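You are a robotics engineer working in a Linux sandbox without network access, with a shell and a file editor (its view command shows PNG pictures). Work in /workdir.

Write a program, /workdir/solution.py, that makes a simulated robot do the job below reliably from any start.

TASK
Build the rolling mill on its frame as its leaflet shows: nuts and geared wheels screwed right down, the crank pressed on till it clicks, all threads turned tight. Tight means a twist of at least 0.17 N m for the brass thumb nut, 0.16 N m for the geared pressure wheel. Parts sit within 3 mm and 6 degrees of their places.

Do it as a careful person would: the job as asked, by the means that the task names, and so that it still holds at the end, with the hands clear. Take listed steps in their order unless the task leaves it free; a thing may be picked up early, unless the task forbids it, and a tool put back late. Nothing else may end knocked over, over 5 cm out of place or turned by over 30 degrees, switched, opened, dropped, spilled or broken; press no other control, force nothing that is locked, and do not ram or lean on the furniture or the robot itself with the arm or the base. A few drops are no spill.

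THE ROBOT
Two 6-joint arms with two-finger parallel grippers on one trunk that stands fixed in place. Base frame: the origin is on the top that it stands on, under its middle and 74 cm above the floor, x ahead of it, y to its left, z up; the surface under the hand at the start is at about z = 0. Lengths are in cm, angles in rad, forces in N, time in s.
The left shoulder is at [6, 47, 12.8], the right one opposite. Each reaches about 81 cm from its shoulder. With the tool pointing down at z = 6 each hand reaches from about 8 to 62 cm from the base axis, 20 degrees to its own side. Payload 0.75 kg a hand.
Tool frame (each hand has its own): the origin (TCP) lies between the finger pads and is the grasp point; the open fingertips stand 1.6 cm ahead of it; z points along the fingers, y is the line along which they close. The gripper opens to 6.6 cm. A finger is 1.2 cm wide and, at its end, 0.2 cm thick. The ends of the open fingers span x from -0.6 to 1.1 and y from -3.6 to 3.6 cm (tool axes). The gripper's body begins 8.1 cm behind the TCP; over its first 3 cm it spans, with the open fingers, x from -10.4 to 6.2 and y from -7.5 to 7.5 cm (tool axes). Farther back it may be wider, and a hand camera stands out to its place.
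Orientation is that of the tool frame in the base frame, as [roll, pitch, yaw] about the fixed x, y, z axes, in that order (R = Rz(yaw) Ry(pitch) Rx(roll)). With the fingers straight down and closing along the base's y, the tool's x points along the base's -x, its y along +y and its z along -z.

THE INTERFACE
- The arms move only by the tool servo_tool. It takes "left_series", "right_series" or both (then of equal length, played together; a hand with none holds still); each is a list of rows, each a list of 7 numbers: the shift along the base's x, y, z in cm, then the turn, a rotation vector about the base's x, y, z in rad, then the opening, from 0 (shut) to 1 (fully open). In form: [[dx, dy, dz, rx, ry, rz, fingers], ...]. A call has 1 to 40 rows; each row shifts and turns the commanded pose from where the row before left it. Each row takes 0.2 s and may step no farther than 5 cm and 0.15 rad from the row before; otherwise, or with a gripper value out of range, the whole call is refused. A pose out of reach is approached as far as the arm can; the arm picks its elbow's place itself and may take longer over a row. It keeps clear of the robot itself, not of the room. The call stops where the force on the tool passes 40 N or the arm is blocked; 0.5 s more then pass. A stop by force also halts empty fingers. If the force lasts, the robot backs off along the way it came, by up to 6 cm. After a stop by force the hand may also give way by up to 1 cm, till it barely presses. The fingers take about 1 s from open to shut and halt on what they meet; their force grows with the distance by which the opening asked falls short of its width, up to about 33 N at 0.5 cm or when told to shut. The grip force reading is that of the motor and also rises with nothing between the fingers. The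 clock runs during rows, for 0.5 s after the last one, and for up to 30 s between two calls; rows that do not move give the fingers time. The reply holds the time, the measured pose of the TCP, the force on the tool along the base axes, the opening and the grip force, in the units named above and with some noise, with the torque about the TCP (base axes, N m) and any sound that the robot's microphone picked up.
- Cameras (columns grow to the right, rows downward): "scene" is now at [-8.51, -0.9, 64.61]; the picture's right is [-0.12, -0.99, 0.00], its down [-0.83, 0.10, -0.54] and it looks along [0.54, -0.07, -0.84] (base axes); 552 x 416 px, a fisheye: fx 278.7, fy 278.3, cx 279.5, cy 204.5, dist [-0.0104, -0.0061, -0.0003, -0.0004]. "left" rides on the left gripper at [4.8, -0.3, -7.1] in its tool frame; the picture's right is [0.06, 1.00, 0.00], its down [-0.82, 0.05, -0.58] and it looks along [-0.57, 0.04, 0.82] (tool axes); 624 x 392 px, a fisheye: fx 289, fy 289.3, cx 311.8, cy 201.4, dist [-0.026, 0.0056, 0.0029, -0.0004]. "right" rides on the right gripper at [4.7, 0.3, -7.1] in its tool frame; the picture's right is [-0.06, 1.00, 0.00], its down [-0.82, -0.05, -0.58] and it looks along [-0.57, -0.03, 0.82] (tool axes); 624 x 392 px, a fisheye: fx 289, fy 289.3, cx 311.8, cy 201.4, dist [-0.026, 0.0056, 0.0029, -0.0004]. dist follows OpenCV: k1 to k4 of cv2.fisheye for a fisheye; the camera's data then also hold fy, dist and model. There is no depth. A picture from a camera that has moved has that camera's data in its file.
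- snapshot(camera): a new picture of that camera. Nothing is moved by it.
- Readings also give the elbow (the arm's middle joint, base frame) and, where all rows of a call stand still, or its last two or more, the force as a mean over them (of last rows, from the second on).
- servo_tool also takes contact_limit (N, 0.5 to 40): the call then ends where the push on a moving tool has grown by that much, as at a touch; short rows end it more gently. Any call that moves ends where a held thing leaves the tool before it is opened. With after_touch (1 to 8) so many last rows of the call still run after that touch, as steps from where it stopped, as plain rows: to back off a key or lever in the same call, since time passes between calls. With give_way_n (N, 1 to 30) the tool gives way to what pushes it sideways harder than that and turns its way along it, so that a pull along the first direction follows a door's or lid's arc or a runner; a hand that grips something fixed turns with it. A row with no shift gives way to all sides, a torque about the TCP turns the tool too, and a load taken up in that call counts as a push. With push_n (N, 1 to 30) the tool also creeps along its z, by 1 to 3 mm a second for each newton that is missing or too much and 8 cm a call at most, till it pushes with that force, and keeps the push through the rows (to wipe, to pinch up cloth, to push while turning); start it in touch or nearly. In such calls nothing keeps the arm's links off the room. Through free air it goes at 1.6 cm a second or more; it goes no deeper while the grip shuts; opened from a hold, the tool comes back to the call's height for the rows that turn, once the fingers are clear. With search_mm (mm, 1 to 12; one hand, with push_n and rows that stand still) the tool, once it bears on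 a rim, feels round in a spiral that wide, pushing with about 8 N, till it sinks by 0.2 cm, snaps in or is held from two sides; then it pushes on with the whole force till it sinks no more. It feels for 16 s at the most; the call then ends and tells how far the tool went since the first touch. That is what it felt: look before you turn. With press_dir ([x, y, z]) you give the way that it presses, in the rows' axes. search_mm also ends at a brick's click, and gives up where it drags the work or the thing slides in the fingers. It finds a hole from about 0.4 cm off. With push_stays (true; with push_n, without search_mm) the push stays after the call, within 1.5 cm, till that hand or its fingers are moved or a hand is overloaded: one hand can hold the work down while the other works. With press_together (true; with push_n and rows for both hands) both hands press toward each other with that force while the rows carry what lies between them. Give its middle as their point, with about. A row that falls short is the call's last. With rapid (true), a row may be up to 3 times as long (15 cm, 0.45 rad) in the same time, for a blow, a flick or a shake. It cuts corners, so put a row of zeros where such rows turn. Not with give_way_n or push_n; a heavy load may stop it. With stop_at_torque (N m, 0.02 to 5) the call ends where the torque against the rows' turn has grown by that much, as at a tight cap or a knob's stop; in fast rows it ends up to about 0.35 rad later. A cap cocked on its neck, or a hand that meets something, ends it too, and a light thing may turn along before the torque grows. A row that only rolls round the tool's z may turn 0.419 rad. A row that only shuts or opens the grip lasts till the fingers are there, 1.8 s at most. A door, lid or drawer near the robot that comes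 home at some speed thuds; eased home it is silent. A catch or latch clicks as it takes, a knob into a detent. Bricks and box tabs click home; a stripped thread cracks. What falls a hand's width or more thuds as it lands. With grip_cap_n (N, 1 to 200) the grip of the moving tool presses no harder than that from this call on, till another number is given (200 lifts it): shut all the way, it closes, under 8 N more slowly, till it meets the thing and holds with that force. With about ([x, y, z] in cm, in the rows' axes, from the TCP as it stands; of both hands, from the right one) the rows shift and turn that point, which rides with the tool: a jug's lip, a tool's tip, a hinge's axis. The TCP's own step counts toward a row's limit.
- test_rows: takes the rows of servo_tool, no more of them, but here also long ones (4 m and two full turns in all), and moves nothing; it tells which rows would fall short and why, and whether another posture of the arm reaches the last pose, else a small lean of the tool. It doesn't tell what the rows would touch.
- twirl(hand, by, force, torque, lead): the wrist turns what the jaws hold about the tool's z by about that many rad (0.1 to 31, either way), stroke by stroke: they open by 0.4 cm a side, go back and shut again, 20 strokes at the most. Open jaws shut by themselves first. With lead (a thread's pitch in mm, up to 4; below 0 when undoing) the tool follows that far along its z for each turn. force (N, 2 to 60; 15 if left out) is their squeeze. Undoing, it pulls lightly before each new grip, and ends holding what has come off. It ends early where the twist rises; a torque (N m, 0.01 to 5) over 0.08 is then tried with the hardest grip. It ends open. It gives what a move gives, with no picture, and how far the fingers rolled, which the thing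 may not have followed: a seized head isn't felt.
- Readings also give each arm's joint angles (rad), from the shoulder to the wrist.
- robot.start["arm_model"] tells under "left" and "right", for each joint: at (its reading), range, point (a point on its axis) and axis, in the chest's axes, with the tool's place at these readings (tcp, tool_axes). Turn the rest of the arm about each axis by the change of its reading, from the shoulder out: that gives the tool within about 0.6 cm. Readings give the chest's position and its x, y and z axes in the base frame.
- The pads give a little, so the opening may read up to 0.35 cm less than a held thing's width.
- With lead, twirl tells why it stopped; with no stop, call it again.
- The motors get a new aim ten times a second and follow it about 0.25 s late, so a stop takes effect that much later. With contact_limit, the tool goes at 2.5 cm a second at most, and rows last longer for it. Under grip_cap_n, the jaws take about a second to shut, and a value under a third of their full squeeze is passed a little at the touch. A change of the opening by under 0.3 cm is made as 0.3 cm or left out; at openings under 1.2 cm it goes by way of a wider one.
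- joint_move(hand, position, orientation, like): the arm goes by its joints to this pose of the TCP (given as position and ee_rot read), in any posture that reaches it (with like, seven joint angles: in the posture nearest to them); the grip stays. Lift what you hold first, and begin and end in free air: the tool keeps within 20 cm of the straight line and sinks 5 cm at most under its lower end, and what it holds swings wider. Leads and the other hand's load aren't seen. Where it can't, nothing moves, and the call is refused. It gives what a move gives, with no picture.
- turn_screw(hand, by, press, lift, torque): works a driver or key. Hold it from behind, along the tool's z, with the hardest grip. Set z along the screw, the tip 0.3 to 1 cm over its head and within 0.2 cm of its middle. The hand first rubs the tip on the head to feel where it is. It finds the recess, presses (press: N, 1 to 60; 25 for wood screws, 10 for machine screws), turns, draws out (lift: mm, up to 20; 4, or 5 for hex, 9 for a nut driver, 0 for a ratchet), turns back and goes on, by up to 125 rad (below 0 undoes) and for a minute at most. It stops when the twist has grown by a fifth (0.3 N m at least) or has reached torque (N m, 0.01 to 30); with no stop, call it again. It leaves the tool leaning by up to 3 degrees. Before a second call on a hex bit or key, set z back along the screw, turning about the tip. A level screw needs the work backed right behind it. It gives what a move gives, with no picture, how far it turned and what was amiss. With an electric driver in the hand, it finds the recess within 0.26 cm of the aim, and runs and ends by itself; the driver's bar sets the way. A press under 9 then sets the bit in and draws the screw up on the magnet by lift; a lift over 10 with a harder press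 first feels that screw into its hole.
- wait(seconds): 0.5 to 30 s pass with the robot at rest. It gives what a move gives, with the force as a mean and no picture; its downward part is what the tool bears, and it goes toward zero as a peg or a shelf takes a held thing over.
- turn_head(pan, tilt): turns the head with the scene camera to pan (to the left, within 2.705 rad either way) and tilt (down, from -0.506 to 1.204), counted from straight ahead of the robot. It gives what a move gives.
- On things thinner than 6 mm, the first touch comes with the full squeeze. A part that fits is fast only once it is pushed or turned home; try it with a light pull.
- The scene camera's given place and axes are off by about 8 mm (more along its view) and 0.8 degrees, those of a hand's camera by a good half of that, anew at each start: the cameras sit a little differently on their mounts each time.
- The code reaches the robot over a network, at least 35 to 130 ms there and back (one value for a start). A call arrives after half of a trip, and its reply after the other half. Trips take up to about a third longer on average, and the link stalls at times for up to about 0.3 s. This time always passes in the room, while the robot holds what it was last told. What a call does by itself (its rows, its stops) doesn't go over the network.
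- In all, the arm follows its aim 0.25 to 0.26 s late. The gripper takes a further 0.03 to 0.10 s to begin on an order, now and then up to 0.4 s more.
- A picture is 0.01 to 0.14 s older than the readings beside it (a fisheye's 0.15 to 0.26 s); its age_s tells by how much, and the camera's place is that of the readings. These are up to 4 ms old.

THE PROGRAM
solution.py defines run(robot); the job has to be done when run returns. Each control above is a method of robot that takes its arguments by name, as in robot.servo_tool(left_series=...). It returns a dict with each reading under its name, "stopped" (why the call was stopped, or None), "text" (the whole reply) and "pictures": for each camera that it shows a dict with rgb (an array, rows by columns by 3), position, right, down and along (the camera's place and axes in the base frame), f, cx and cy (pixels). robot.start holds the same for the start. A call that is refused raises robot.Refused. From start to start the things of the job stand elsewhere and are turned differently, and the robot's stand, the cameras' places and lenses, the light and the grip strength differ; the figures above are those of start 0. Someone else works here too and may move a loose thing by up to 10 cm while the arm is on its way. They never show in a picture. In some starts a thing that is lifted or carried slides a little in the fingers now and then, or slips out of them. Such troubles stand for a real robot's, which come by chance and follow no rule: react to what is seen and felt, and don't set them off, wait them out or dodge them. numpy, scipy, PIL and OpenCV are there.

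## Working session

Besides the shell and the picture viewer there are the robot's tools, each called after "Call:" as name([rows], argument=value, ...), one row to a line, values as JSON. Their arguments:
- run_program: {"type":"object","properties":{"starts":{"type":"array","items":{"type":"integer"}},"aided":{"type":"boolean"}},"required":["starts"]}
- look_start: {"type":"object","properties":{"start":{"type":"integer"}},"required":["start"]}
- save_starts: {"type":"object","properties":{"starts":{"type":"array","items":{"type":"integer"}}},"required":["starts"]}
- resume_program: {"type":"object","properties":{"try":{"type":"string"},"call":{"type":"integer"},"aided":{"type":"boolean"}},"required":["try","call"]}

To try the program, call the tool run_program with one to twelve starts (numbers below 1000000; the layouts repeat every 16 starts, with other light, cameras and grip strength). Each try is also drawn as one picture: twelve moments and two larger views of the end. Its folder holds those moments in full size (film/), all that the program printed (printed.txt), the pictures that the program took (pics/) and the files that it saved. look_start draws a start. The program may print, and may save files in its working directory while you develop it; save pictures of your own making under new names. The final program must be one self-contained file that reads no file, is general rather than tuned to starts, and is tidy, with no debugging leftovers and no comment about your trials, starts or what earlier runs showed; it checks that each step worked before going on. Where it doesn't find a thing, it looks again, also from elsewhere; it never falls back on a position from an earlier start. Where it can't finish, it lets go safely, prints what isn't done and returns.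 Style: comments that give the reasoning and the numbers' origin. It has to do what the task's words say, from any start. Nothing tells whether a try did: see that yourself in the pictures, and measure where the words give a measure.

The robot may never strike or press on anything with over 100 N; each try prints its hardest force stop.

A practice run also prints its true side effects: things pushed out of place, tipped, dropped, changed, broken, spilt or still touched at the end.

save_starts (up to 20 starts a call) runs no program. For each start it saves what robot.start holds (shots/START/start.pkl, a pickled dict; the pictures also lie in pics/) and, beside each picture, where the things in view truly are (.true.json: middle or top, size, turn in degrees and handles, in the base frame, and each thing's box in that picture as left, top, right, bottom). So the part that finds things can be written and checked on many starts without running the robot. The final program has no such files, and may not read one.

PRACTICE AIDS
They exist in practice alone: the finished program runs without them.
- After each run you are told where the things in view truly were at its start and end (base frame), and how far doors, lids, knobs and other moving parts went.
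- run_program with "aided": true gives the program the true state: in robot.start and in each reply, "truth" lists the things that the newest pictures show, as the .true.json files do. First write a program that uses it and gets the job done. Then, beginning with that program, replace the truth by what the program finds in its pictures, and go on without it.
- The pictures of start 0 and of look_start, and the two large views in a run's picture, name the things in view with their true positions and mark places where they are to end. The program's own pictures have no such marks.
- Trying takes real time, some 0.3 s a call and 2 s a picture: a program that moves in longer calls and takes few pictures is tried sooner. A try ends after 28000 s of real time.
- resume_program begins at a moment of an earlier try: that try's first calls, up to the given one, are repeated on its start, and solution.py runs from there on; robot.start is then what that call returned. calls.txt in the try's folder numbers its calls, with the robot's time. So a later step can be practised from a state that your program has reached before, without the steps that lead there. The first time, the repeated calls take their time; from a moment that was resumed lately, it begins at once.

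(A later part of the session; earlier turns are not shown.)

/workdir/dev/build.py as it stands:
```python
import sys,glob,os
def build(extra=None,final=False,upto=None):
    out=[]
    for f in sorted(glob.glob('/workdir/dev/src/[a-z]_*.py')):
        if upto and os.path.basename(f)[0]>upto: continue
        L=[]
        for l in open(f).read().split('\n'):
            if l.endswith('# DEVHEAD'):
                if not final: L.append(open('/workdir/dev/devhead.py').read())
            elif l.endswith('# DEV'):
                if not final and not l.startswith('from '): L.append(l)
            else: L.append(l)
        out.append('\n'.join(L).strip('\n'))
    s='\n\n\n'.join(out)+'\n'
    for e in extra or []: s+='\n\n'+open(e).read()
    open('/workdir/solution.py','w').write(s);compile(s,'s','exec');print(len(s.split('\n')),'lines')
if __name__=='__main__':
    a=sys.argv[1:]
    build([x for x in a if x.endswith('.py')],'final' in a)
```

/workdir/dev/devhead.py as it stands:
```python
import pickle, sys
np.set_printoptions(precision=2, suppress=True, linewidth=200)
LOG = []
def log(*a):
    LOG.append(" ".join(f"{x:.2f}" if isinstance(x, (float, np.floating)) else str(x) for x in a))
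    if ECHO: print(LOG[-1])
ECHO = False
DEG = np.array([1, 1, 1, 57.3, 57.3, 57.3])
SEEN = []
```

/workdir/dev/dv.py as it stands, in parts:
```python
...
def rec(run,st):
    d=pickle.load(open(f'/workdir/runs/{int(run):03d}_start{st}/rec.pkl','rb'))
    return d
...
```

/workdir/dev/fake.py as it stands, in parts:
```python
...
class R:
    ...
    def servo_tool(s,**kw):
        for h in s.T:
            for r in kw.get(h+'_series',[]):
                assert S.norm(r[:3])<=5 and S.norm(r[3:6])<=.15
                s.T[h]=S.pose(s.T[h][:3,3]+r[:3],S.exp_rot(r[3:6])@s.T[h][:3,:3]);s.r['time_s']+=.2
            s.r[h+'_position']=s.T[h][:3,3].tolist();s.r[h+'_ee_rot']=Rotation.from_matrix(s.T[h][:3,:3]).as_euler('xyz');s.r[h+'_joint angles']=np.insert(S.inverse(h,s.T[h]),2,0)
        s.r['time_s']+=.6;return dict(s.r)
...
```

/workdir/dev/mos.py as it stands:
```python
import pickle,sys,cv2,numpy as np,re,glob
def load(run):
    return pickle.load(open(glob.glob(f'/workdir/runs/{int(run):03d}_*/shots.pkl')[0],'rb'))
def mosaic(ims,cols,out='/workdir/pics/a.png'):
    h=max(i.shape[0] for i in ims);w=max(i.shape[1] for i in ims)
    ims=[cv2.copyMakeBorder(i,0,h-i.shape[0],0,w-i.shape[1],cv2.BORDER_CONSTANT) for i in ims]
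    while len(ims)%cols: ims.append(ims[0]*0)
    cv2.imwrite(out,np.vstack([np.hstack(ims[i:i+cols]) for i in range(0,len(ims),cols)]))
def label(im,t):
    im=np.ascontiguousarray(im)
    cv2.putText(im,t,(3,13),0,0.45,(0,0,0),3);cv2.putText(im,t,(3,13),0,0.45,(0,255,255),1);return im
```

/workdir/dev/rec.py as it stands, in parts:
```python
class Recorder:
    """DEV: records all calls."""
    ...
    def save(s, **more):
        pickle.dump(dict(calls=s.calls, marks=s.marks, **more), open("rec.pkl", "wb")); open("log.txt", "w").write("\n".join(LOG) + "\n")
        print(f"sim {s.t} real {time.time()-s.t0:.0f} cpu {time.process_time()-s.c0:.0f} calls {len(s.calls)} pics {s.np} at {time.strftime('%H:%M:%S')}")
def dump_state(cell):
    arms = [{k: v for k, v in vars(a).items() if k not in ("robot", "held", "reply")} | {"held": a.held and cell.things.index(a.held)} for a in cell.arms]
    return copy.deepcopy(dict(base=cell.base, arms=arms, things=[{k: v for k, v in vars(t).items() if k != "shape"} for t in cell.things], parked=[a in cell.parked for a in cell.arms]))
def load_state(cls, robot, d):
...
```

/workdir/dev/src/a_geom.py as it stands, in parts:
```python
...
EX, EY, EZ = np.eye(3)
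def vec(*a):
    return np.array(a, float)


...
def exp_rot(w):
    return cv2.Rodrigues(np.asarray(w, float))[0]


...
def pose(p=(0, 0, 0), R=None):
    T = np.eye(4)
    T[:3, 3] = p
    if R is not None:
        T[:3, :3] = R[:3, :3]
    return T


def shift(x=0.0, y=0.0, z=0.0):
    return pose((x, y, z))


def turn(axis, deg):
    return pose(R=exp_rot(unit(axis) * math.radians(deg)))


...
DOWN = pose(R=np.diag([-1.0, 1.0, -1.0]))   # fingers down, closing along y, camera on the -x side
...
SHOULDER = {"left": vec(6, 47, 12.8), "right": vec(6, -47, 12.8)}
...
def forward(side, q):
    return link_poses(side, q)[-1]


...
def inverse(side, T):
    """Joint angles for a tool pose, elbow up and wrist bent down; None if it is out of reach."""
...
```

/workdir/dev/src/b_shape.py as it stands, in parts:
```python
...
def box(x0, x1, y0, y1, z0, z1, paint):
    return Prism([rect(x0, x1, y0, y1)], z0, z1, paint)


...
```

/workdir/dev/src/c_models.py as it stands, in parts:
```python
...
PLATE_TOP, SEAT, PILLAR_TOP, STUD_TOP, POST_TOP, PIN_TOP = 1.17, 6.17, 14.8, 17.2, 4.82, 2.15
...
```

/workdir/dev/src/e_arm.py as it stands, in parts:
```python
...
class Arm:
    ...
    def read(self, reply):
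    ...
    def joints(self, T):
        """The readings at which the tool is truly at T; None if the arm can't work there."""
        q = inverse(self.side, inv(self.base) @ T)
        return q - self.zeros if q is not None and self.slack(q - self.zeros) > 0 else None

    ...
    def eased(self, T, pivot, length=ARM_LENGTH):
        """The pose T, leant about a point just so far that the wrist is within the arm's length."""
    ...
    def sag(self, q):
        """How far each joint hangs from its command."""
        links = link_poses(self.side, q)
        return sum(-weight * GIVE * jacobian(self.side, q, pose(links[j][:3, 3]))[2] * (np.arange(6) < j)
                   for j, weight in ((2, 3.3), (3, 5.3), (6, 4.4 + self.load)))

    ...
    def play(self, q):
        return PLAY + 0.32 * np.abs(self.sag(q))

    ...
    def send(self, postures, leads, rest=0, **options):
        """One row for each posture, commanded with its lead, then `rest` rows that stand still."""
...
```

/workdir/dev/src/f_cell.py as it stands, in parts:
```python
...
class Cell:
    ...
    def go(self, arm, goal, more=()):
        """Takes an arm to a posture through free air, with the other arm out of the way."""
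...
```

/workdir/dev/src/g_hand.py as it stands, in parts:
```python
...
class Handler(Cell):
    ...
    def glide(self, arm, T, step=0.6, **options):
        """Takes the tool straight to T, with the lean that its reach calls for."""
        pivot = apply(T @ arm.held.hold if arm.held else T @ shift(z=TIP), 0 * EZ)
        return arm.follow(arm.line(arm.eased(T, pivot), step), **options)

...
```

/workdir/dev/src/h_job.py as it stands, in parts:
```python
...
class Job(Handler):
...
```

Call:
run_program(starts=[16,17], aided=true)

```text
start 16: the program ran to its end; ended at 308 s after 186 calls; force stops 0; side effects: none; picture: runs/016_start16/film.png
truly, at the start (base frame, cm): bronze bearing saddle middle [6.3, 12.7, 1.2], turned -110.0 degrees; bronze bearing saddle middle [56.0, 28.7, 1.2], turned -128.0 degrees; long drive roll middle [20.3, 29.7, 2.8], turned -8.0 degrees; white bearing spacer middle [40.0, 34.7, 1.8], turned 79.0 degrees; white bearing spacer middle [42.7, 26.2, 1.8], turned 136.0 degrees; short top roll middle [27.0, 29.8, 2.8], turned -8.0 degrees; black bearing shoe middle [34.4, -15.0, 1.2], turned 113.0 degrees; black bearing shoe middle [35.0, 17.3, 1.2], turned -120.0 degrees; mill bridge middle [45.2, 6.8, 2.4], turned 79.0 degrees; pinion tee handle middle [47.4, -13.8, 6.5], turned 88.0 degrees; gear guard middle [14.4, 6.4, 6.7], turned 83.0 degrees; feed guide middle [11.7, -4.5, 4.8], turned -103.0 degrees; brass thumb nut middle [27.3, -13.1, 0.7], turned -122.0 degrees; geared pressure wheel middle [42.8, -4.5, 3.0], turned -173.0 degrees; brass thumb nut middle [18.5, -6.8, 0.7], turned 69.0 degrees; geared pressure wheel middle [55.1, -23.8, 3.0], turned 93.0 degrees
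truly, at the end (base frame, cm): bronze bearing saddle middle [6.3, 12.7, 1.2], turned -110.0 degrees; bronze bearing saddle middle [56.0, 28.7, 1.2], turned -128.0 degrees; long drive roll middle [20.3, 29.7, 2.8], turned -8.0 degrees; white bearing spacer middle [40.0, 34.7, 1.8], turned 79.0 degrees; white bearing spacer middle [42.7, 26.2, 1.8], turned 136.0 degrees; short top roll middle [27.0, 29.8, 2.8], turned -8.0 degrees; black bearing shoe middle [34.4, -15.0, 1.2], turned 113.0 degrees; black bearing shoe middle [35.0, 17.3, 1.2], turned -120.0 degrees; mill bridge middle [45.2, 6.8, 2.4], turned 79.0 degrees; pinion tee handle middle [47.4, -13.8, 6.5], turned 88.0 degrees; gear guard middle [14.4, 6.4, 6.7], turned 83.0 degrees; feed guide middle [11.7, -4.5, 4.8], turned -103.0 degrees; brass thumb nut middle [27.3, -13.1, 0.7], turned -122.0 degrees; geared pressure wheel middle [42.8, -4.5, 3.0], turned -173.0 degrees; brass thumb nut middle [18.5, -6.8, 0.7], turned 69.0 degrees; geared pressure wheel middle [55.1, -23.8, 3.0], turned 93.0 degrees
40 0 [0.1  0.1  0.09 0.09] [0.11 0.11 0.07 0.15] 0.6
40 1 [0.05 0.07 0.05 0.05] [0.12 0.06 0.04 0.06] 0.7
40 2 [0.03 0.06 0.12 0.06] [0.14 0.09 0.15 0.14] 1.4
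47 0 [0.15 0.09 0.08 0.07] [0.13 0.06 0.09 0.08] 0.7
47 1 [0.08 0.08 0.1  0.05] [0.11 0.04 0.08 0.21] 0.7
47 2 [0.1  0.11 0.09 0.06] [0.13 0.09 0.16 0.23] 1.3
51.5 0 [0.16 0.07 0.1  0.06] [0.3  0.35 0.13 0.24] 0.8
51.5 1 [0.11 0.19 0.09 0.08] [0.21 0.11 0.16 0.43] 1.0
51.5 2 [0.1  0.09 0.13 0.1 ] [0.4  0.53 0.31 0.36] 1.3
52 0 [0.14 0.22 0.07 0.1 ] [0.43 0.27 0.03 0.45] 1.3
52 1 [0.15 0.12 0.15 0.1 ] [0.21 0.47 0.12 0.14] 1.1
52 2 [0.04 0.1  0.1  0.06] [0.25 0.5  0.44 0.3 ] 1.5
sim 307.7 real 215 cpu 3 calls 187 pics 0 at 11:52:45

start 17: the program crashed; ended at 0 s after 0 calls; force stops 0; side effects: none; picture: runs/016_start17/film.png
truly, at the start (base frame, cm): bronze bearing saddle middle [45.1, 15.9, 1.2], turned -32.0 degrees; bronze bearing saddle middle [40.9, 30.2, 1.2], turned 122.0 degrees; long drive roll middle [12.8, 17.4, 2.8], turned -4.0 degrees; white bearing spacer middle [43.7, 45.0, 1.8], turned 157.0 degrees; white bearing spacer middle [46.1, 0.1, 1.8], turned 77.0 degrees; short top roll middle [19.5, 17.9, 2.8], turned -4.0 degrees; black bearing shoe middle [47.0, 6.6, 1.2], turned 12.0 degrees; black bearing shoe middle [56.2, 31.1, 1.2], turned 157.0 degrees; mill bridge middle [31.4, -17.7, 2.4], turned -99.0 degrees; pinion tee handle middle [46.7, -13.3, 6.5], turned 90.0 degrees; gear guard middle [20.9, -0.6, 6.7], turned -90.0 degrees; feed guide middle [12.8, -2.2, 4.8], turned 86.0 degrees; brass thumb nut middle [17.1, -8.0, 0.7], turned 178.0 degrees; geared pressure wheel middle [46.6, -6.3, 3.5], turned 90.0 degrees; brass thumb nut middle [17.6, -17.3, 0.7], turned 108.0 degrees; geared pressure wheel middle [47.5, -29.1, 3.0], turned 146.0 degrees
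truly, at the end (base frame, cm): bronze bearing saddle middle [45.1, 15.9, 1.2], turned -32.0 degrees; bronze bearing saddle middle [40.9, 30.2, 1.2], turned 122.0 degrees; long drive roll middle [12.8, 17.4, 2.8], turned -4.0 degrees; white bearing spacer middle [43.7, 45.0, 1.8], turned 157.0 degrees; white bearing spacer middle [46.1, 0.1, 1.8], turned 77.0 degrees; short top roll middle [19.5, 17.9, 2.8], turned -4.0 degrees; black bearing shoe middle [47.0, 6.6, 1.2], turned 12.0 degrees; black bearing shoe middle [56.2, 31.1, 1.2], turned 157.0 degrees; mill bridge middle [31.4, -17.7, 2.4], turned -99.0 degrees; pinion tee handle middle [46.7, -13.3, 6.5], turned 90.0 degrees; gear guard middle [20.9, -0.6, 6.7], turned -90.0 degrees; feed guide middle [12.8, -2.2, 4.8], turned 86.0 degrees; brass thumb nut middle [17.1, -8.0, 0.7], turned 178.0 degrees; geared pressure wheel middle [46.6, -6.3, 3.5], turned 90.0 degrees; brass thumb nut middle [17.6, -17.3, 0.7], turned 108.0 degrees; geared pressure wheel middle [47.5, -29.1, 3.0], turned 146.0 degrees
Traceback (most recent call last):
  File "solution.py", line 1867, in run
    robot = Recorder(robot); job = Job(robot); rng = np.random.default_rng(1); out = []
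                                   ~~~^^^^^^^
  File "solution.py", line 1279, in __init__
    raise Trouble("the mill's frame is not to be seen")
<run_path>.Trouble: the mill's frame is not to be seen
```

```bash
cd /workdir/dev; cat > t36.py <<'E'
from dv import *
d=rec(16,16);C=d['calls'];job=load_state(Job,None,d['state'])
for side,a,b in (('left',2,17),('left',48,64)):
  arm=job.arms[side=='right'];T=None;prev=None
  for i in range(a,b):
    n,kw,r=C[i];arm.read(r)
    if T is None: T=forward(side,arm.q-arm.sag(arm.q)+vec(0,1,1,0,-1,0)*arm.play(arm.q))
    else:
        for row in kw[side+'_series']: T=pose(T[:3,3]+row[:3],exp_rot(row[3:6])@T[:3,:3])
    qc=inverse(side,T)
    f=lambda v:' '.join(f'{x*1000:6.1f}' for x in v[:5])
    if prev: print(i,len(kw[side+'_series']),'dc',f(qc-prev[0]),'| dq',f(arm.q-prev[1]),'| lead',f(qc-arm.q+arm.sag(arm.q)),round(r['time_s']-prev[2],1))
    prev=qc,arm.q,r['time_s']
  print(arm.q,arm.play(arm.q)*1000)
E
python t36.py
```

```text
3 8 dc   -5.6   40.9 -143.2    5.2  112.1 | dq   -4.5   16.9 -124.4   -0.2  109.4 | lead   -1.1   35.4  -10.4    5.4    1.2 2.2
4 7 dc   12.6  -30.5  104.9    5.6  -84.3 | dq    0.8   -7.8   86.4    3.7  -81.0 | lead   10.7   12.8    8.2    7.2   -2.1 2.0
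5 3 dc    1.6   -1.3    3.8    1.4   -0.7 | dq    0.4   -3.4    6.5    6.7    1.5 | lead   11.9   14.9    5.6    1.9   -4.3 1.2
6 4 dc    1.2   -3.9   33.0   -5.1  -31.4 | dq    1.5    0.2   26.5   -3.2  -28.5 | lead   11.6   10.9   12.1    0.1   -7.1 1.4
7 4 dc  -12.9   -4.2  -36.4   -2.0   25.9 | dq   -4.4   -1.1  -21.0   -1.5   24.9 | lead    3.1    7.7   -3.3   -0.4   -6.1 1.5
8 7 dc    3.6   37.2 -100.9    5.8   83.0 | dq    0.0   20.0 -114.9   -0.0   92.2 | lead    6.7   25.0   10.4    5.4  -15.3 2.0
9 7 dc    0.1  -38.9  128.7    7.6  -95.8 | dq   -0.2  -26.9  132.4   12.0 -107.3 | lead    6.9   12.8    6.9    0.9   -3.8 2.0
10 3 dc   -0.1    8.2  -26.9   -6.9   11.1 | dq   -0.3    0.2  -13.1    0.2   12.3 | lead    7.1   20.8   -6.9   -6.2   -5.0 1.2
11 4 dc   -0.4    1.3   41.8   -3.4  -28.7 | dq    0.2    0.4   32.6   -5.4  -35.0 | lead    6.5   21.7    2.4   -4.1    1.3 1.4
12 4 dc    0.2   -0.5  -46.2    2.7   34.1 | dq   -0.5   -1.5  -35.3   -0.1   35.3 | lead    7.3   22.7   -8.6   -1.3    0.2 1.4
13 6 dc   -0.5   34.4 -106.7    1.0   87.1 | dq    0.6   23.4 -109.3    0.2   89.3 | lead    6.1   33.7   -6.1   -0.5   -2.0 1.8
14 7 dc    0.6   -9.0   92.2  -11.6  -62.8 | dq   -0.1    0.7   75.1   -8.8  -60.1 | lead    6.9   24.2   11.1   -3.2   -4.7 2.0
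15 3 dc   -0.1    0.4   -8.1    1.3    5.6 | dq   -0.1    0.5   -0.3   -0.0    8.6 | lead    6.9   24.1    3.2   -1.9   -7.8 1.2
16 4 dc   -0.2    1.8   35.6    1.7  -28.6 | dq   -0.1   -0.1   27.7   -0.0  -30.6 | lead    6.8   26.1   11.1   -0.2   -5.8 1.4
[ 0.7   0.42  1.01 -0.    1.72 -0.  ] [ 5.2  11.46  8.54  1.31  1.63  4.8 ]
49 8 dc    9.1  -40.0  -64.4   -2.8   20.0 | dq   -0.2   -3.0  -89.1   -0.5   35.2 | lead    9.3  -25.0   32.9   -2.3  -16.6 2.2
50 7 dc    4.3   57.8   33.4    3.1    5.5 | dq    2.8   29.1   32.5    2.4    0.9 | lead   10.8    4.0   33.9   -1.6  -12.3 2.0
51 3 dc    1.8  -13.8  -19.7   -2.8   -2.9 | dq    2.0    5.0   -9.3   -4.1   -4.1 | lead   10.6  -14.7   23.5   -0.3  -11.1 1.1
52 4 dc   -5.2  -33.8   84.1    2.7  -45.0 | dq    0.6  -33.0   80.0   -1.4  -50.2 | lead    4.8  -15.7   27.8    3.8   -5.9 1.5
53 4 dc    0.7   36.4  -64.7    3.6   44.2 | dq   -0.1    4.9  -37.7    3.0   33.5 | lead    5.6   15.8    0.7    4.3    4.8 1.4
54 7 dc    0.2  -40.9  -45.0   -7.2   14.2 | dq   -0.3   -4.1  -77.8   -3.2   30.7 | lead    6.2  -21.3   33.4    0.4  -11.6 2.0
55 7 dc   -0.7   52.5   52.2   -0.1  -11.5 | dq    0.5   24.8   53.9    1.6  -19.4 | lead    5.0    6.8   31.8   -1.4   -4.0 2.0
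56 3 dc    0.7   -9.9  -24.9   -4.2   11.7 | dq    0.0   -1.5  -28.5   -5.2   25.7 | lead    5.6   -1.8   35.3   -0.4  -18.0 1.2
57 5 dc    0.1  -36.9   89.7    2.5  -69.1 | dq    0.0  -24.9   99.4    1.7  -82.6 | lead    5.7  -13.7   25.8    0.5   -4.5 1.6
58 4 dc   -0.1   56.8 -110.0   -5.5   70.1 | dq   -0.2   36.4 -101.4   -0.1   71.5 | lead    5.8    6.8   17.0   -5.0   -5.9 1.4
59 7 dc    0.0  -68.1   11.4    6.1  -13.3 | dq    0.1  -36.5  -13.2    2.0    0.0 | lead    5.8  -25.2   41.5   -0.8  -19.1 2.0
60 7 dc   -0.1   16.2   72.2   -4.6  -34.7 | dq    0.2   -5.1   96.5   -3.4  -51.1 | lead    5.5   -3.6   17.5   -2.0   -2.8 2.0
61 3 dc    0.1   31.8  -68.5    2.2   41.7 | dq   -0.2   10.8  -48.4   -0.1   36.4 | lead    5.9   17.4   -2.8    0.3    2.5 1.2
62 5 dc   -0.3  -11.2   64.6    1.6  -34.6 | dq    0.5    1.6   42.2    1.7  -33.2 | lead    5.1    4.7   19.6    0.2    1.0 1.6
63 4 dc    0.6   -0.0  -36.8    1.7   22.8 | dq   -0.2    1.1  -39.8    3.5   33.3 | lead    5.9    3.5   22.5   -1.7   -9.5 1.4
[ 0.7   0.68  0.53 -0.    1.92  0.  ] [ 5.2  12.23  8.4   1.31  1.61  4.8 ]
```

```bash
cd /workdir/dev; cat > x_fine.py <<'E'
def run(robot):
    robot = Recorder(robot); job = Job(robot); rng = np.random.default_rng(1); out = []
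    unknown = [([box(-60, 60, -80, 80, 0, STUD_TOP, None)], np.eye(4))]
    f=lambda v:' '.join(f'{x*1000:.0f}' for x in v[:5])
    try:
      for arm, reach, z in ((job.arms[0], 47, 22), (job.arms[0], 52, 22)):
        b = -40 * arm.sign
        T0 = job.base @ pose(SHOULDER[arm.side] * (1, 1, 0)) @ turn(EZ, b) @ shift(reach, 0, z) @ DOWN
        job.go(arm, arm.joints(arm.eased(T0, T0[:3, 3])), unknown)
        for k in range(4):
            job.glide(arm, shift(0.3 * k, 0, -2 * (1 - k % 2)) @ T0)
            o = []
            for d in (0, 0, 0.001, -0.001, 0.01, -0.01, 0.01, -0.01, 0.03, -0.03, 0.03, -0.03):
                q = arm.q; arm.read(robot.servo_tool(left_series=[[0, 0, d, 0, 0, 0, 1], [0, 0, 0, 0, 0, 0, 1], [0, 0, 0, 0, 0, 0, 1]])); o.append(f(arm.q - q))
            print(reach, ' | '.join(o))
        for j in (3, 4):
            o = []
            for k in range(16):
                q = arm.q; arm.send([arm.q], [arm.lead + np.eye(6)[j] * 0.002], 2); o.append(f'{(arm.q - q)[j]*1000:.1f}')
            print(j, *o)
    finally:
        robot.save(out=out, state=dump_state(job))
E
python build.py rec.py x_fine.py
```

```text
1888 lines
```

Call:
run_program(starts=[16], aided=true)

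```text
start 16: the program ran to its end; ended at 216 s after 171 calls; force stops 0; side effects: none; picture: runs/017_start16/film.png
truly, at the start (base frame, cm): bronze bearing saddle middle [6.3, 12.7, 1.2], turned -110.0 degrees; bronze bearing saddle middle [56.0, 28.7, 1.2], turned -128.0 degrees; long drive roll middle [20.3, 29.7, 2.8], turned -8.0 degrees; white bearing spacer middle [40.0, 34.7, 1.8], turned 79.0 degrees; white bearing spacer middle [42.7, 26.2, 1.8], turned 136.0 degrees; short top roll middle [27.0, 29.8, 2.8], turned -8.0 degrees; black bearing shoe middle [34.4, -15.0, 1.2], turned 113.0 degrees; black bearing shoe middle [35.0, 17.3, 1.2], turned -120.0 degrees; mill bridge middle [45.2, 6.8, 2.4], turned 79.0 degrees; pinion tee handle middle [47.4, -13.8, 6.5], turned 88.0 degrees; gear guard middle [14.4, 6.4, 6.7], turned 83.0 degrees; feed guide middle [11.7, -4.5, 4.8], turned -103.0 degrees; brass thumb nut middle [27.3, -13.1, 0.7], turned -122.0 degrees; geared pressure wheel middle [42.8, -4.5, 3.0], turned -173.0 degrees; brass thumb nut middle [18.5, -6.8, 0.7], turned 69.0 degrees; geared pressure wheel middle [55.1, -23.8, 3.0], turned 93.0 degrees
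truly, at the end (base frame, cm): bronze bearing saddle middle [6.3, 12.7, 1.2], turned -110.0 degrees; bronze bearing saddle middle [56.0, 28.7, 1.2], turned -128.0 degrees; long drive roll middle [20.3, 29.7, 2.8], turned -8.0 degrees; white bearing spacer middle [40.0, 34.7, 1.8], turned 79.0 degrees; white bearing spacer middle [42.7, 26.2, 1.8], turned 136.0 degrees; short top roll middle [27.0, 29.8, 2.8], turned -8.0 degrees; black bearing shoe middle [34.4, -15.0, 1.2], turned 113.0 degrees; black bearing shoe middle [35.0, 17.3, 1.2], turned -120.0 degrees; mill bridge middle [45.2, 6.8, 2.4], turned 79.0 degrees; pinion tee handle middle [47.4, -13.8, 6.5], turned 88.0 degrees; gear guard middle [14.4, 6.4, 6.7], turned 83.0 degrees; feed guide middle [11.7, -4.5, 4.8], turned -103.0 degrees; brass thumb nut middle [27.3, -13.1, 0.7], turned -122.0 degrees; geared pressure wheel middle [42.8, -4.5, 3.0], turned -173.0 degrees; brass thumb nut middle [18.5, -6.8, 0.7], turned 69.0 degrees; geared pressure wheel middle [55.1, -23.8, 3.0], turned 93.0 degrees
47 -0 -1 1 -0 -0 | -0 -0 1 -0 0 | -0 -0 0 0 0 | -0 -1 1 -0 -0 | -0 -1 1 -0 1 | -0 -0 0 -0 0 | -0 -1 0 -0 -0 | 0 -0 -0 -0 0 | -0 -0 0 -0 0 | 0 0 0 0 0 | -0 -0 -0 0 0 | -0 -1 1 -0 -1
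47 -0 -0 0 -0 -2 | -0 0 -1 -0 1 | -0 0 -0 1 -0 | -0 0 -0 1 -0 | -0 -0 0 -0 -1 | -0 0 0 0 -0 | -0 0 -1 -0 2 | 0 0 -1 0 0 | -0 0 -0 -0 -0 | -0 0 -0 -0 -0 | -0 0 -1 -0 0 | -0 0 -1 0 0
47 -0 -0 0 -0 0 | -0 -1 1 -0 -0 | -0 -1 0 -0 0 | -0 -0 0 -0 0 | -1 -1 1 0 -0 | -0 -0 0 -0 0 | -0 -1 1 0 1 | -0 -0 -0 -0 -1 | 0 -0 0 0 2 | -0 -1 -0 0 -0 | -0 -0 -0 -0 0 | -0 -1 0 -0 -0
47 -0 0 -1 0 1 | -0 1 -1 -0 1 | -0 -0 -0 0 -1 | -0 0 1 -0 0 | -0 1 -1 -0 0 | -0 0 -0 -0 -0 | -0 0 -1 -0 0 | -0 0 -0 -0 -0 | -0 0 -1 -0 3 | -0 0 -2 0 -1 | -0 0 -0 -0 -0 | -0 -0 -0 -0 -0
3 -0.0 -0.0 0.0 10.6 -0.1 -0.0 0.0 -0.0 8.6 0.1 1.9 -0.0 0.0 6.6 0.0 0.3
4 -5.6 4.9 0.0 1.6 3.6 0.1 4.5 -3.1 1.2 0.1 8.6 3.9 -0.1 8.6 -1.7 -0.1
52 0 -1 1 -0 -1 | 0 -0 -0 0 0 | 0 -1 1 0 -0 | 0 -0 0 0 0 | 0 -1 0 0 1 | 0 -0 0 0 0 | 0 -1 2 -0 -1 | 0 -0 0 0 0 | -0 0 -1 -0 -0 | 0 -0 -0 0 0 | 0 -1 0 0 0 | 0 -0 -0 0 0
52 -0 1 -3 -0 2 | -0 2 -4 -0 1 | -0 1 -2 -0 1 | -0 -0 -0 -0 -0 | -0 6 -11 -0 7 | -0 0 -1 -0 0 | -0 1 -2 0 -0 | -0 0 -0 -0 -0 | -0 0 0 -0 1 | -0 0 -1 -0 0 | -0 0 -1 -0 0 | -0 1 -1 -0 1
52 0 -1 1 -1 -0 | 0 -0 0 0 0 | -0 -0 0 -0 -0 | -0 -1 1 -0 0 | -0 -1 1 0 1 | 0 -1 1 0 -1 | -0 -1 0 -0 -0 | 0 -0 0 0 0 | -0 -0 -0 -0 -0 | -0 -0 0 -0 0 | -0 -1 1 0 -1 | 0 -0 -0 0 0
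52 -0 -0 -0 -0 -0 | -0 0 -0 -0 -0 | -0 1 -2 -0 1 | -0 0 -0 -0 -0 | -0 0 -1 0 1 | -0 0 -0 -0 -0 | -0 0 -0 -0 -0 | -0 1 -1 -0 1 | -0 4 -7 -0 5 | -0 0 -0 -0 -0 | -0 1 -2 -0 1 | 0 0 0 0 0
3 -0.1 0.0 -0.0 -0.0 8.9 -0.0 0.4 -0.1 -0.0 10.0 -0.0 -0.0 -0.0 9.2 -0.0 0.0
4 0.0 -10.5 5.3 14.0 -5.6 -1.3 -0.0 17.5 -5.7 -0.3 11.6 0.0 -5.0 8.7 0.8 -1.3
sim 215.8 real 166 cpu 2 calls 172 pics 0 at 11:56:27
```

```bash
cd /workdir/dev && wc -l src/*.py && cat src/e_arm.py
```

```text
  203 src/a_geom.py
  208 src/b_shape.py
  162 src/c_models.py
  358 src/d_fit.py
  294 src/e_arm.py
  228 src/f_cell.py
  202 src/g_hand.py
  166 src/h_job.py
 1821 total
from d_fit import *  # DEV
# ------------------------------------------------------------------------------------------------
# An arm.  All poses from here on are in the mill's axes.
# ------------------------------------------------------------------------------------------------
class Trouble(Exception):
    """A step did not work out; the text tells what was seen or felt."""


def box_points(x0, x1, y0, y1, z0, z1, gap=2.6):
    spans = (np.linspace(a, b, 1 + math.ceil((b - a) / gap)) for a, b in ((x0, x1), (y0, y1), (z0, z1)))
    return list(itertools.product(*spans))


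# The hand behind its fingers, as the other hand's camera shows it: rail, camera, and the bracket
# opposite.  The links are balls from the hand's motor to the wrist, the elbow and the shoulder.
HAND_BODY = np.array(box_points(-3, 2.8, -7.5, 7.5, -11, -8.1, 3) + box_points(4.2, 6.2, -1.1, 1.1, -9, -7)
                     + box_points(-10.4, -5.5, -2.3, 2.3, -14.5, -9.6))
LINK_RADIUS = 3.3

# How far a joint's command leads it while it moves against friction (rad): found by stepping the
# command to and fro.  A command anywhere between these two limits leaves the joint standing.
PLAY = vec(5.2, 5.0, 5.6, 1.3, 1.6, 4.8) / 1000
GIVE = vec(4, 3.9, 3.2, 10.9, 5.0, 20) / 1e5      # rad for each N cm
ARM_LENGTH = 59.9       # shoulder to wrist: 60.6 with a straight elbow, which is too poorly steered
JOINT_STEP, ROW_SHIFT, ROW_TURN = 0.2, 3.6, 0.125     # the most for a row, with room left for PLAY

# How far the readings may be from the truth: the arm's foot, its joints' zeros, the camera's seat.
BASE_DOUBT, MOUNT_DOUBT = (1.5, 1.5, 0.2, 0.3, 0.3, 2.0), (0.45, 0.45, 0.8, 0.3, 0.3, 0.3)
JOINT_DOUBT = (1.5, 0.7, 0.7, 3, 2, 2.5)
MODEL_DOUBT = doubt(0.06, 0.06, 0.06, 0.15, 0.15, 0.15)      # what all that leaves unexplained


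def reading_pose(reply, side):
    return pose(reply[side + "_position"], Rotation.from_euler("xyz", reply[side + "_ee_rot"]).as_matrix())


class Arm:
    """Moves one arm by its joints, and learns from its own pictures where it truly is.

    The robot takes steps of the tool's commanded pose, so each row is the step between the poses of
    two sets of commanded joint angles. `q` holds the angles as they are read, and `lead` how far
    the command is ahead of them, apart from the sag under gravity.
    """

    def __init__(self, robot, side, base):
        self.robot, self.side, self.sign = robot, side, 1 if side == "left" else -1
        self.base, self.told_base, self.zeros, self.errors, self.sightings = base, base, np.zeros(6), np.zeros(18), {}
        self.mount = self.told_mount = inv(reading_pose(robot.start, side)) @ Camera(robot.start["pictures"][side]).T
        self.cover = self.prior = np.diag(np.concatenate([
            np.diag(doubt(*BASE_DOUBT)), np.radians(JOINT_DOUBT) ** 2, np.diag(doubt(*MOUNT_DOUBT))]))
        self.white = bench_colour(robot.start["pictures"][side]["rgb"])
        self.lead, self.load, self.opening, self.held = np.zeros(6), 0.0, FULL_OPENING, None
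        self.read(robot.start)

    def read(self, reply):
        self.reply, self.width = reply, reply[self.side + "_gripper_width"]
        # The position reads to 0.1 mm and the angles only to 1.5 mrad, so it refines them.
        q, T = np.delete(reply[self.side + "_joint angles"], 2), reading_pose(reply, self.side)
        J, off = jacobian(self.side, q, T), -untwist(inv(T) @ forward(self.side, q))
        self.q = q + J.T @ np.linalg.solve(J @ J.T + np.diag([25, 25, 25, 1, 1, 1]), off)
        if self.held:
            self.held.X = self.tool() @ self.held.hold
        return reply

    def tool(self, q=None):
        return self.base @ forward(self.side, (self.q if q is None else q) + self.zeros)

    def joints(self, T):
        """The readings at which the tool is truly at T; None if the arm can't work there."""
        q = inverse(self.side, inv(self.base) @ T)
        return q - self.zeros if q is not None and self.slack(q - self.zeros) > 0 else None

    @staticmethod
    def slack(q):
        """How far (rad) a posture is from the joints' stops and from a straight elbow or wrist."""
        return min((q - JOINT_MIN).min() - 0.05, (JOINT_MAX - q).min() - 0.05, q[2] - 0.42, q[4] - 0.25, 2.1 - abs(q[3]))

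    def eased(self, T, pivot, length=ARM_LENGTH):
        """The pose T, leant about a point just so far that the wrist is within the arm's length."""
        shoulder = apply(self.base, SHOULDER[self.side])
        for _ in range(3):
            wrist = apply(T, -HAND * EZ)
            axis = np.cross(wrist - pivot, unit(shoulder - wrist))
            excess = max(norm(wrist - shoulder) - length, 0)
            T = pose(pivot) @ turn(axis, min(math.degrees(excess / (norm(axis) + 1e-6)), 30)) @ pose(-pivot) @ T
        return T

    def raised(self, q, up, aside=(0, 0)):
        """The posture with the tool that much higher, and drawn in where the arm is too short for that."""
        T = shift(*aside, up) @ forward(self.side, q)
        wrist = apply(T, -HAND * EZ) - SHOULDER[self.side]
        length = max(norm(wrist - (*aside, up)), ARM_LENGTH - 1.4)
        inward = min(math.sqrt(max(length ** 2 - wrist[2] ** 2, 100)) / norm(wrist[:2]) - 1, 0)
        higher = inverse(self.side, shift(*wrist[:2] * inward) @ T)
        return q if higher is None else np.clip(higher, JOINT_MIN + 0.06, JOINT_MAX - 0.06)

    def sag(self, q):
        """How far each joint hangs from its command."""
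        links = link_poses(self.side, q)
        return sum(-weight * GIVE * jacobian(self.side, q, pose(links[j][:3, 3]))[2] * (np.arange(6) < j)
                   for j, weight in ((2, 3.3), (3, 5.3), (6, 4.4 + self.load)))

    def bear(self, load):
        """From now on the hand carries that many newtons, while its command stays where it is."""
        before, self.load = self.sag(self.q), load
        self.lead = self.lead + self.sag(self.q) - before

    def play(self, q):
        return PLAY + 0.32 * np.abs(self.sag(q))

    def gaps(self, room, postures, opening=None, load=None):
        """For each posture, the least gap to the room; `load` is a (shape, pose in the tool's axes)."""
        links = link_poses(self.side, np.atleast_2d(postures) + self.zeros)
        hand = [Fingers(self.width if opening is None else opening).hull(), HAND_BODY]
        if load:
            hand.append(apply(load[1], load[0].skin[::len(load[0].skin) // 70]))
        hand = np.vstack(hand)
        shoulder, elbow, wrist, tcp = (links[j][:, None, :3, 3] for j in (1, 2, 3, 6))
        chain = [a + (b - a) * np.array(shares)[:, None] for a, b, shares in (
            (wrist, tcp, (0.15, 0.3)), (elbow, wrist, np.linspace(0, 1, 8)), (shoulder, elbow, (0.4, 0.6, 0.8)))]
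        points = np.concatenate([hand @ links[6][:, :3, :3].transpose(0, 2, 1) + tcp] + chain, 1)
        radii = np.where(np.arange(points.shape[1]) < len(hand), 0, LINK_RADIUS)
        return room.gaps(apply(self.base, points), radii).min(1)

    def send(self, postures, leads, rest=0, **options):
        """One row for each posture, commanded with its lead, then `rest` rows that stand still."""
        commands = [q - self.sag(q) + lead for q, lead in zip([self.q, *postures], [self.lead, *leads])]
        poses, rows, fingers = forward(self.side, commands), [], float(np.clip(self.opening / FULL_OPENING, 0, 1))
        for A, B in zip(poses, poses[1:]):
            step = np.concatenate([B[:3, 3] - A[:3, 3], log_rot(B @ inv(A))])
            most = 0.415 if np.allclose(A[:3, 2:], B[:3, 2:]) else 0.148     # a pure roll may be longer
            n = max(1, math.ceil(norm(step[:3]) / 4.9), math.ceil(norm(step[3:]) / most))
            rows += [(step / n).tolist() + [fingers]] * n
        rows += [[0.0] * 6 + [fingers]] * rest
        for i in range(0, len(rows), 40):
            reply = self.read(self.robot.servo_tool(**{self.side + "_series": rows[i:i + 40]}, **options))
            if reply["stopped"]:
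                self.lead = np.zeros(6)     # a stop puts the command back to about where the tool is
                return reply
        self.lead = commands[-1] + self.sag(self.q) - self.q
        return reply

    def follow(self, postures, free=True, **options):
        """Goes through postures with friction made up for, and comes to rest.

        A joint's command changes sides only when the joint has some way to go in the new direction."""
        play, mark, sides = self.play(postures[-1]), self.q, [np.zeros(6)]
        for q in postures:
            moves = (np.abs(q - mark) > 0.1 * play) | ((q - mark) * sides[-1] > 0)
            sides.append(np.where(moves, np.sign(q - mark), sides[-1]))
            mark = np.where(moves, q, mark)
        leads, steps = np.array(sides[1:]) * play, np.diff([self.q, *postures], axis=0)
        reply = self.send(postures, leads, 2, **options)
        if free and not reply["stopped"]:
            # A joint that has just moved freely trails by its play; the rest of its error lies in
            # where the command is thought to be, and is put right by saying so.
            last = np.abs(np.where(np.cumprod(leads[::-1] == leads[-1], 0), steps[::-1], 0).sum(0))
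            self.lead = np.where(last > 2 * play + 0.004, leads[-1], np.clip(self.lead, -play, play))
        return reply

    def press(self, q, point, force):
        """Aims at a posture, and beyond it by what the joints give under a force (N) at a point."""
        torques = force @ jacobian(self.side, q + self.zeros, inv(self.base) @ pose(point))[:3]
        lead = GIVE * torques + np.tanh(2 * GIVE * torques / self.play(q)) * self.play(q)
        return self.send(np.linspace(self.q, q, 6)[1:], np.linspace(self.lead, lead, 6)[1:], 2)

    def paced(self, corners, pace):
        """Postures along straight lines in joint space, one to a row: slow at corners and at full stretch."""
        postures = []
        for a, b in zip([self.q, *corners], corners):
            fine = np.linspace(a, b, 17)
            poses = forward(self.side, fine)
            rows = np.cumsum([0] + [
                max(np.abs(b - a).max() / 16 / JOINT_STEP, norm(B[:3, 3] - A[:3, 3]) / ROW_SHIFT,
                    math.radians(angle_between(A, B)) / ROW_TURN) / (pace * np.clip((q[2] - 0.3) / 0.5, 0.3, 1))
                for q, A, B in zip(fine, poses, poses[1:])])
            done = np.cumsum([0.4] + [1] * math.ceil(rows[-1] - 1.1) + [0.5, 0.2])
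            postures += [a + (b - a) * s for s in np.interp(done * rows[-1] / done[-1], rows, np.linspace(0, 1, 17))]
        return postures

    def line(self, T, step, start=None):
        """Postures that take the tool straight to T, `step` cm to a row."""
        A = self.tool(start)
        n = max(1, math.ceil(max(norm(T[:3, 3] - A[:3, 3]), angle_between(A, T) / 4) / step))
        postures = [inverse(self.side, inv(self.base) @ blend(A, T, (i + 1) / n)) for i in range(n)]
        if any(q is None or self.slack(q - self.zeros) < -0.12 for q in postures):
            raise Trouble(f"the {self.side} arm can't follow that line")
        return [q - self.zeros for q in postures]

    def nudge(self, T, pivot, step, least=1.0):
        """Postures for a short way to T, exact at the pivot and up to a degree off in their lean.

        A stiff joint that would have less than its play to go can't be placed that finely, so it
        stays where it is and the joints beyond it make up for that."""
        q, free = self.line(T, 99)[-1], np.ones(6, bool)
        J = jacobian(self.side, q + self.zeros, inv(self.base) @ pose(pivot)) * vec(1, 1, 1, 2, 2, 2)[:, None]
        for j in (0, 1, 2):
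            if abs(q[j] - self.q[j]) < least * self.play(q)[j] * (0.4 if j == 2 else 1):
                free[j], rows = False, np.arange(6) != (2 if j == 2 and not free[1] else 6)
                q[free] += np.linalg.lstsq(J[rows][:, free], J[rows, j] * (q[j] - self.q[j]), rcond=None)[0]
                q[j] = self.q[j]
        return np.linspace(self.q, q, 1 + len(self.line(T, step)))[1:]

    @property
    def roll(self):
        """The last joint's angle (rad), counted clockwise as seen along the fingers."""
        return ROLL_SIGN[self.side] * self.q[5]

    @property
    def twist(self):
        """The torque (N m) against a clockwise roll of the hand, with the joint's own friction."""
        return -np.dot(self.reply[self.side + "_wrist_torque"], forward(self.side, self.q)[:3, 2])

    def spin(self, angle, rate=0.4, **options):
        """Rolls the hand by an angle, `rate` rad to a row, while the other commands stay as they are."""
        end = self.q + ROLL_SIGN[self.side] * angle * np.eye(6)[5]
        postures = np.linspace(self.q, end, 2 + int(abs(angle) / rate))[1:]
        return self.send(postures, [self.lead] * len(postures), **options)

    def grip(self, opening, **options):
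        """Moves the fingers. The joints are slackened first, or the hand would creep on meanwhile."""
        self.send([self.q], [np.zeros(6)])
        self.opening = opening
        return self.send([self.q], [self.lead], **options)

    def picture(self):
        """A new picture, placed where the arm's model has the camera."""
        view = View(self.robot.snapshot(camera=self.side)["pictures"][self.side], self.white)
        view.screens, view.q = [(Fingers(self.width), inv(self.mount))], self.q
        return view.placed(self.tool() @ self.mount)

    def sensitivity(self, q):
        """How the camera's pose, in its own axes, depends on the 18 errors of the arm's model."""
        eye = self.tool(q) @ self.mount
        return np.hstack([adjoint(inv(eye)), jacobian(self.side, q + self.zeros, inv(self.base) @ eye), np.eye(6)])

    def calibrate(self):
        """Least squares for those errors over all sightings; those that disagree count for little."""
        for _ in range(3):
            A, b = np.linalg.inv(self.prior), -np.linalg.solve(self.prior, self.errors)
            for q, eye, weight in self.sightings.values():
                H, told = (np.eye(18)[12:], self.mount) if q is None else (self.sensitivity(q), self.tool(q) @ self.mount)
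                off = untwist(inv(told) @ eye)
                surprise = off @ np.linalg.solve(np.linalg.inv(weight) + H @ self.cover @ H.T, off)
                G = H.T @ weight / (1 + (surprise / 25) ** 2)
                A, b = A + G @ H, b + G @ off
            self.errors = self.errors + np.linalg.solve(A, b)
            self.base, self.zeros = twist(self.errors[:6]) @ self.told_base, self.errors[6:12]
            self.mount = self.told_mount @ twist(self.errors[12:])
        self.cover = np.linalg.inv(A)

    def place_by_frame(self, view, others):
        """The view, placed by the frame's edges in it, which also improves the model; else None."""
        self.base = twist(self.errors[:6]) @ self.told_base
        view = view.placed(self.tool(view.q) @ self.mount)
        frame, X, H = SHAPES["frame"], np.eye(4), self.sensitivity(view.q)
        if view.shows(frame.skin[::25]).mean() < 0.15:
            return None
        cover = 2 * (H @ self.cover @ H.T + MODEL_DOUBT)
        far = norm(view.T[:3, 3] - frame.middle)
        pixels = view.f[0] * math.sqrt(np.trace(cover[:3, :3]) / far ** 2 + np.trace(cover[3:, 3:]))
        if pixels > 6:
            X = seek(view, "frame", X, cover, view.T, view.open_pixels(others))[0]
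        fit = Fit([view], frame, X, cover, others, view.T, reach=9)
        log("frame", self.side, "px", pixels, "edges", fit.edges, "n", fit.count, "moved", untwist(shift(z=-10) @ fit.X @ shift(z=10)) * DEG)  # DEV
        if fit.edges < 0.3 or fit.count < 60:
            return None
        # One sighting is kept for each neighbourhood of postures, since those err together.
        self.sightings[tuple(np.round(view.q / 0.25))] = (view.q, *fit.camera_alone(view.T, MODEL_DOUBT))
        self.calibrate()
        view = view.placed(inv(fit.X) @ view.T)
        self.base = view.T @ inv(self.tool(view.q) @ self.mount) @ self.base     # exact for moves from here
        return view

    def place_by_fingers(self, views):
        """Finds the camera's seat on the hand: the open fingers are what stays dark in all views."""
        light = np.sort([view.rgb for view in views], 0)[-4:-1].mean(0)
        view = View({**self.robot.start["pictures"][self.side], "rgb": light.astype(np.uint8)}, self.white)
        view.T, fingers = self.mount, Fingers(self.width)
        p, t, _ = fingers.seen_edges(None)
        dark = (light.mean(2) < 0.42 * self.white.mean()).astype(np.uint8)
        away = cv2.distanceTransform(dark, cv2.DIST_L2, 3) + cv2.distanceTransform(1 - dark, cv2.DIST_L2, 3)
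        shifts = box_points(-1.3, 1.3, -1.3, 1.3, -2.2, 2.2, 0.17) @ view.T[:3, :3].T
        best = shifts[np.minimum(sample(away, view.project(p + shifts[:, None])), 10).mean(1).argmin()]
        fit = Fit([view], fingers, pose(best), doubt(*MOUNT_DOUBT), about=view.T)
        log("fingers", self.side, fit.edges, untwist(inv(view.T) @ fit.X @ view.T) * DEG)  # DEV
        if fit.edges < 0.5:
            raise Trouble(f"the {self.side} camera does not show its own fingers")
        self.sightings["fingers"] = (None, *fit.camera_alone(view.T, doubt(0.02, 0.02, 0.03, 0.1, 0.1, 0.2)))
        self.calibrate()
        for view in views:
            view.screens = [(fingers, inv(self.mount))]
```

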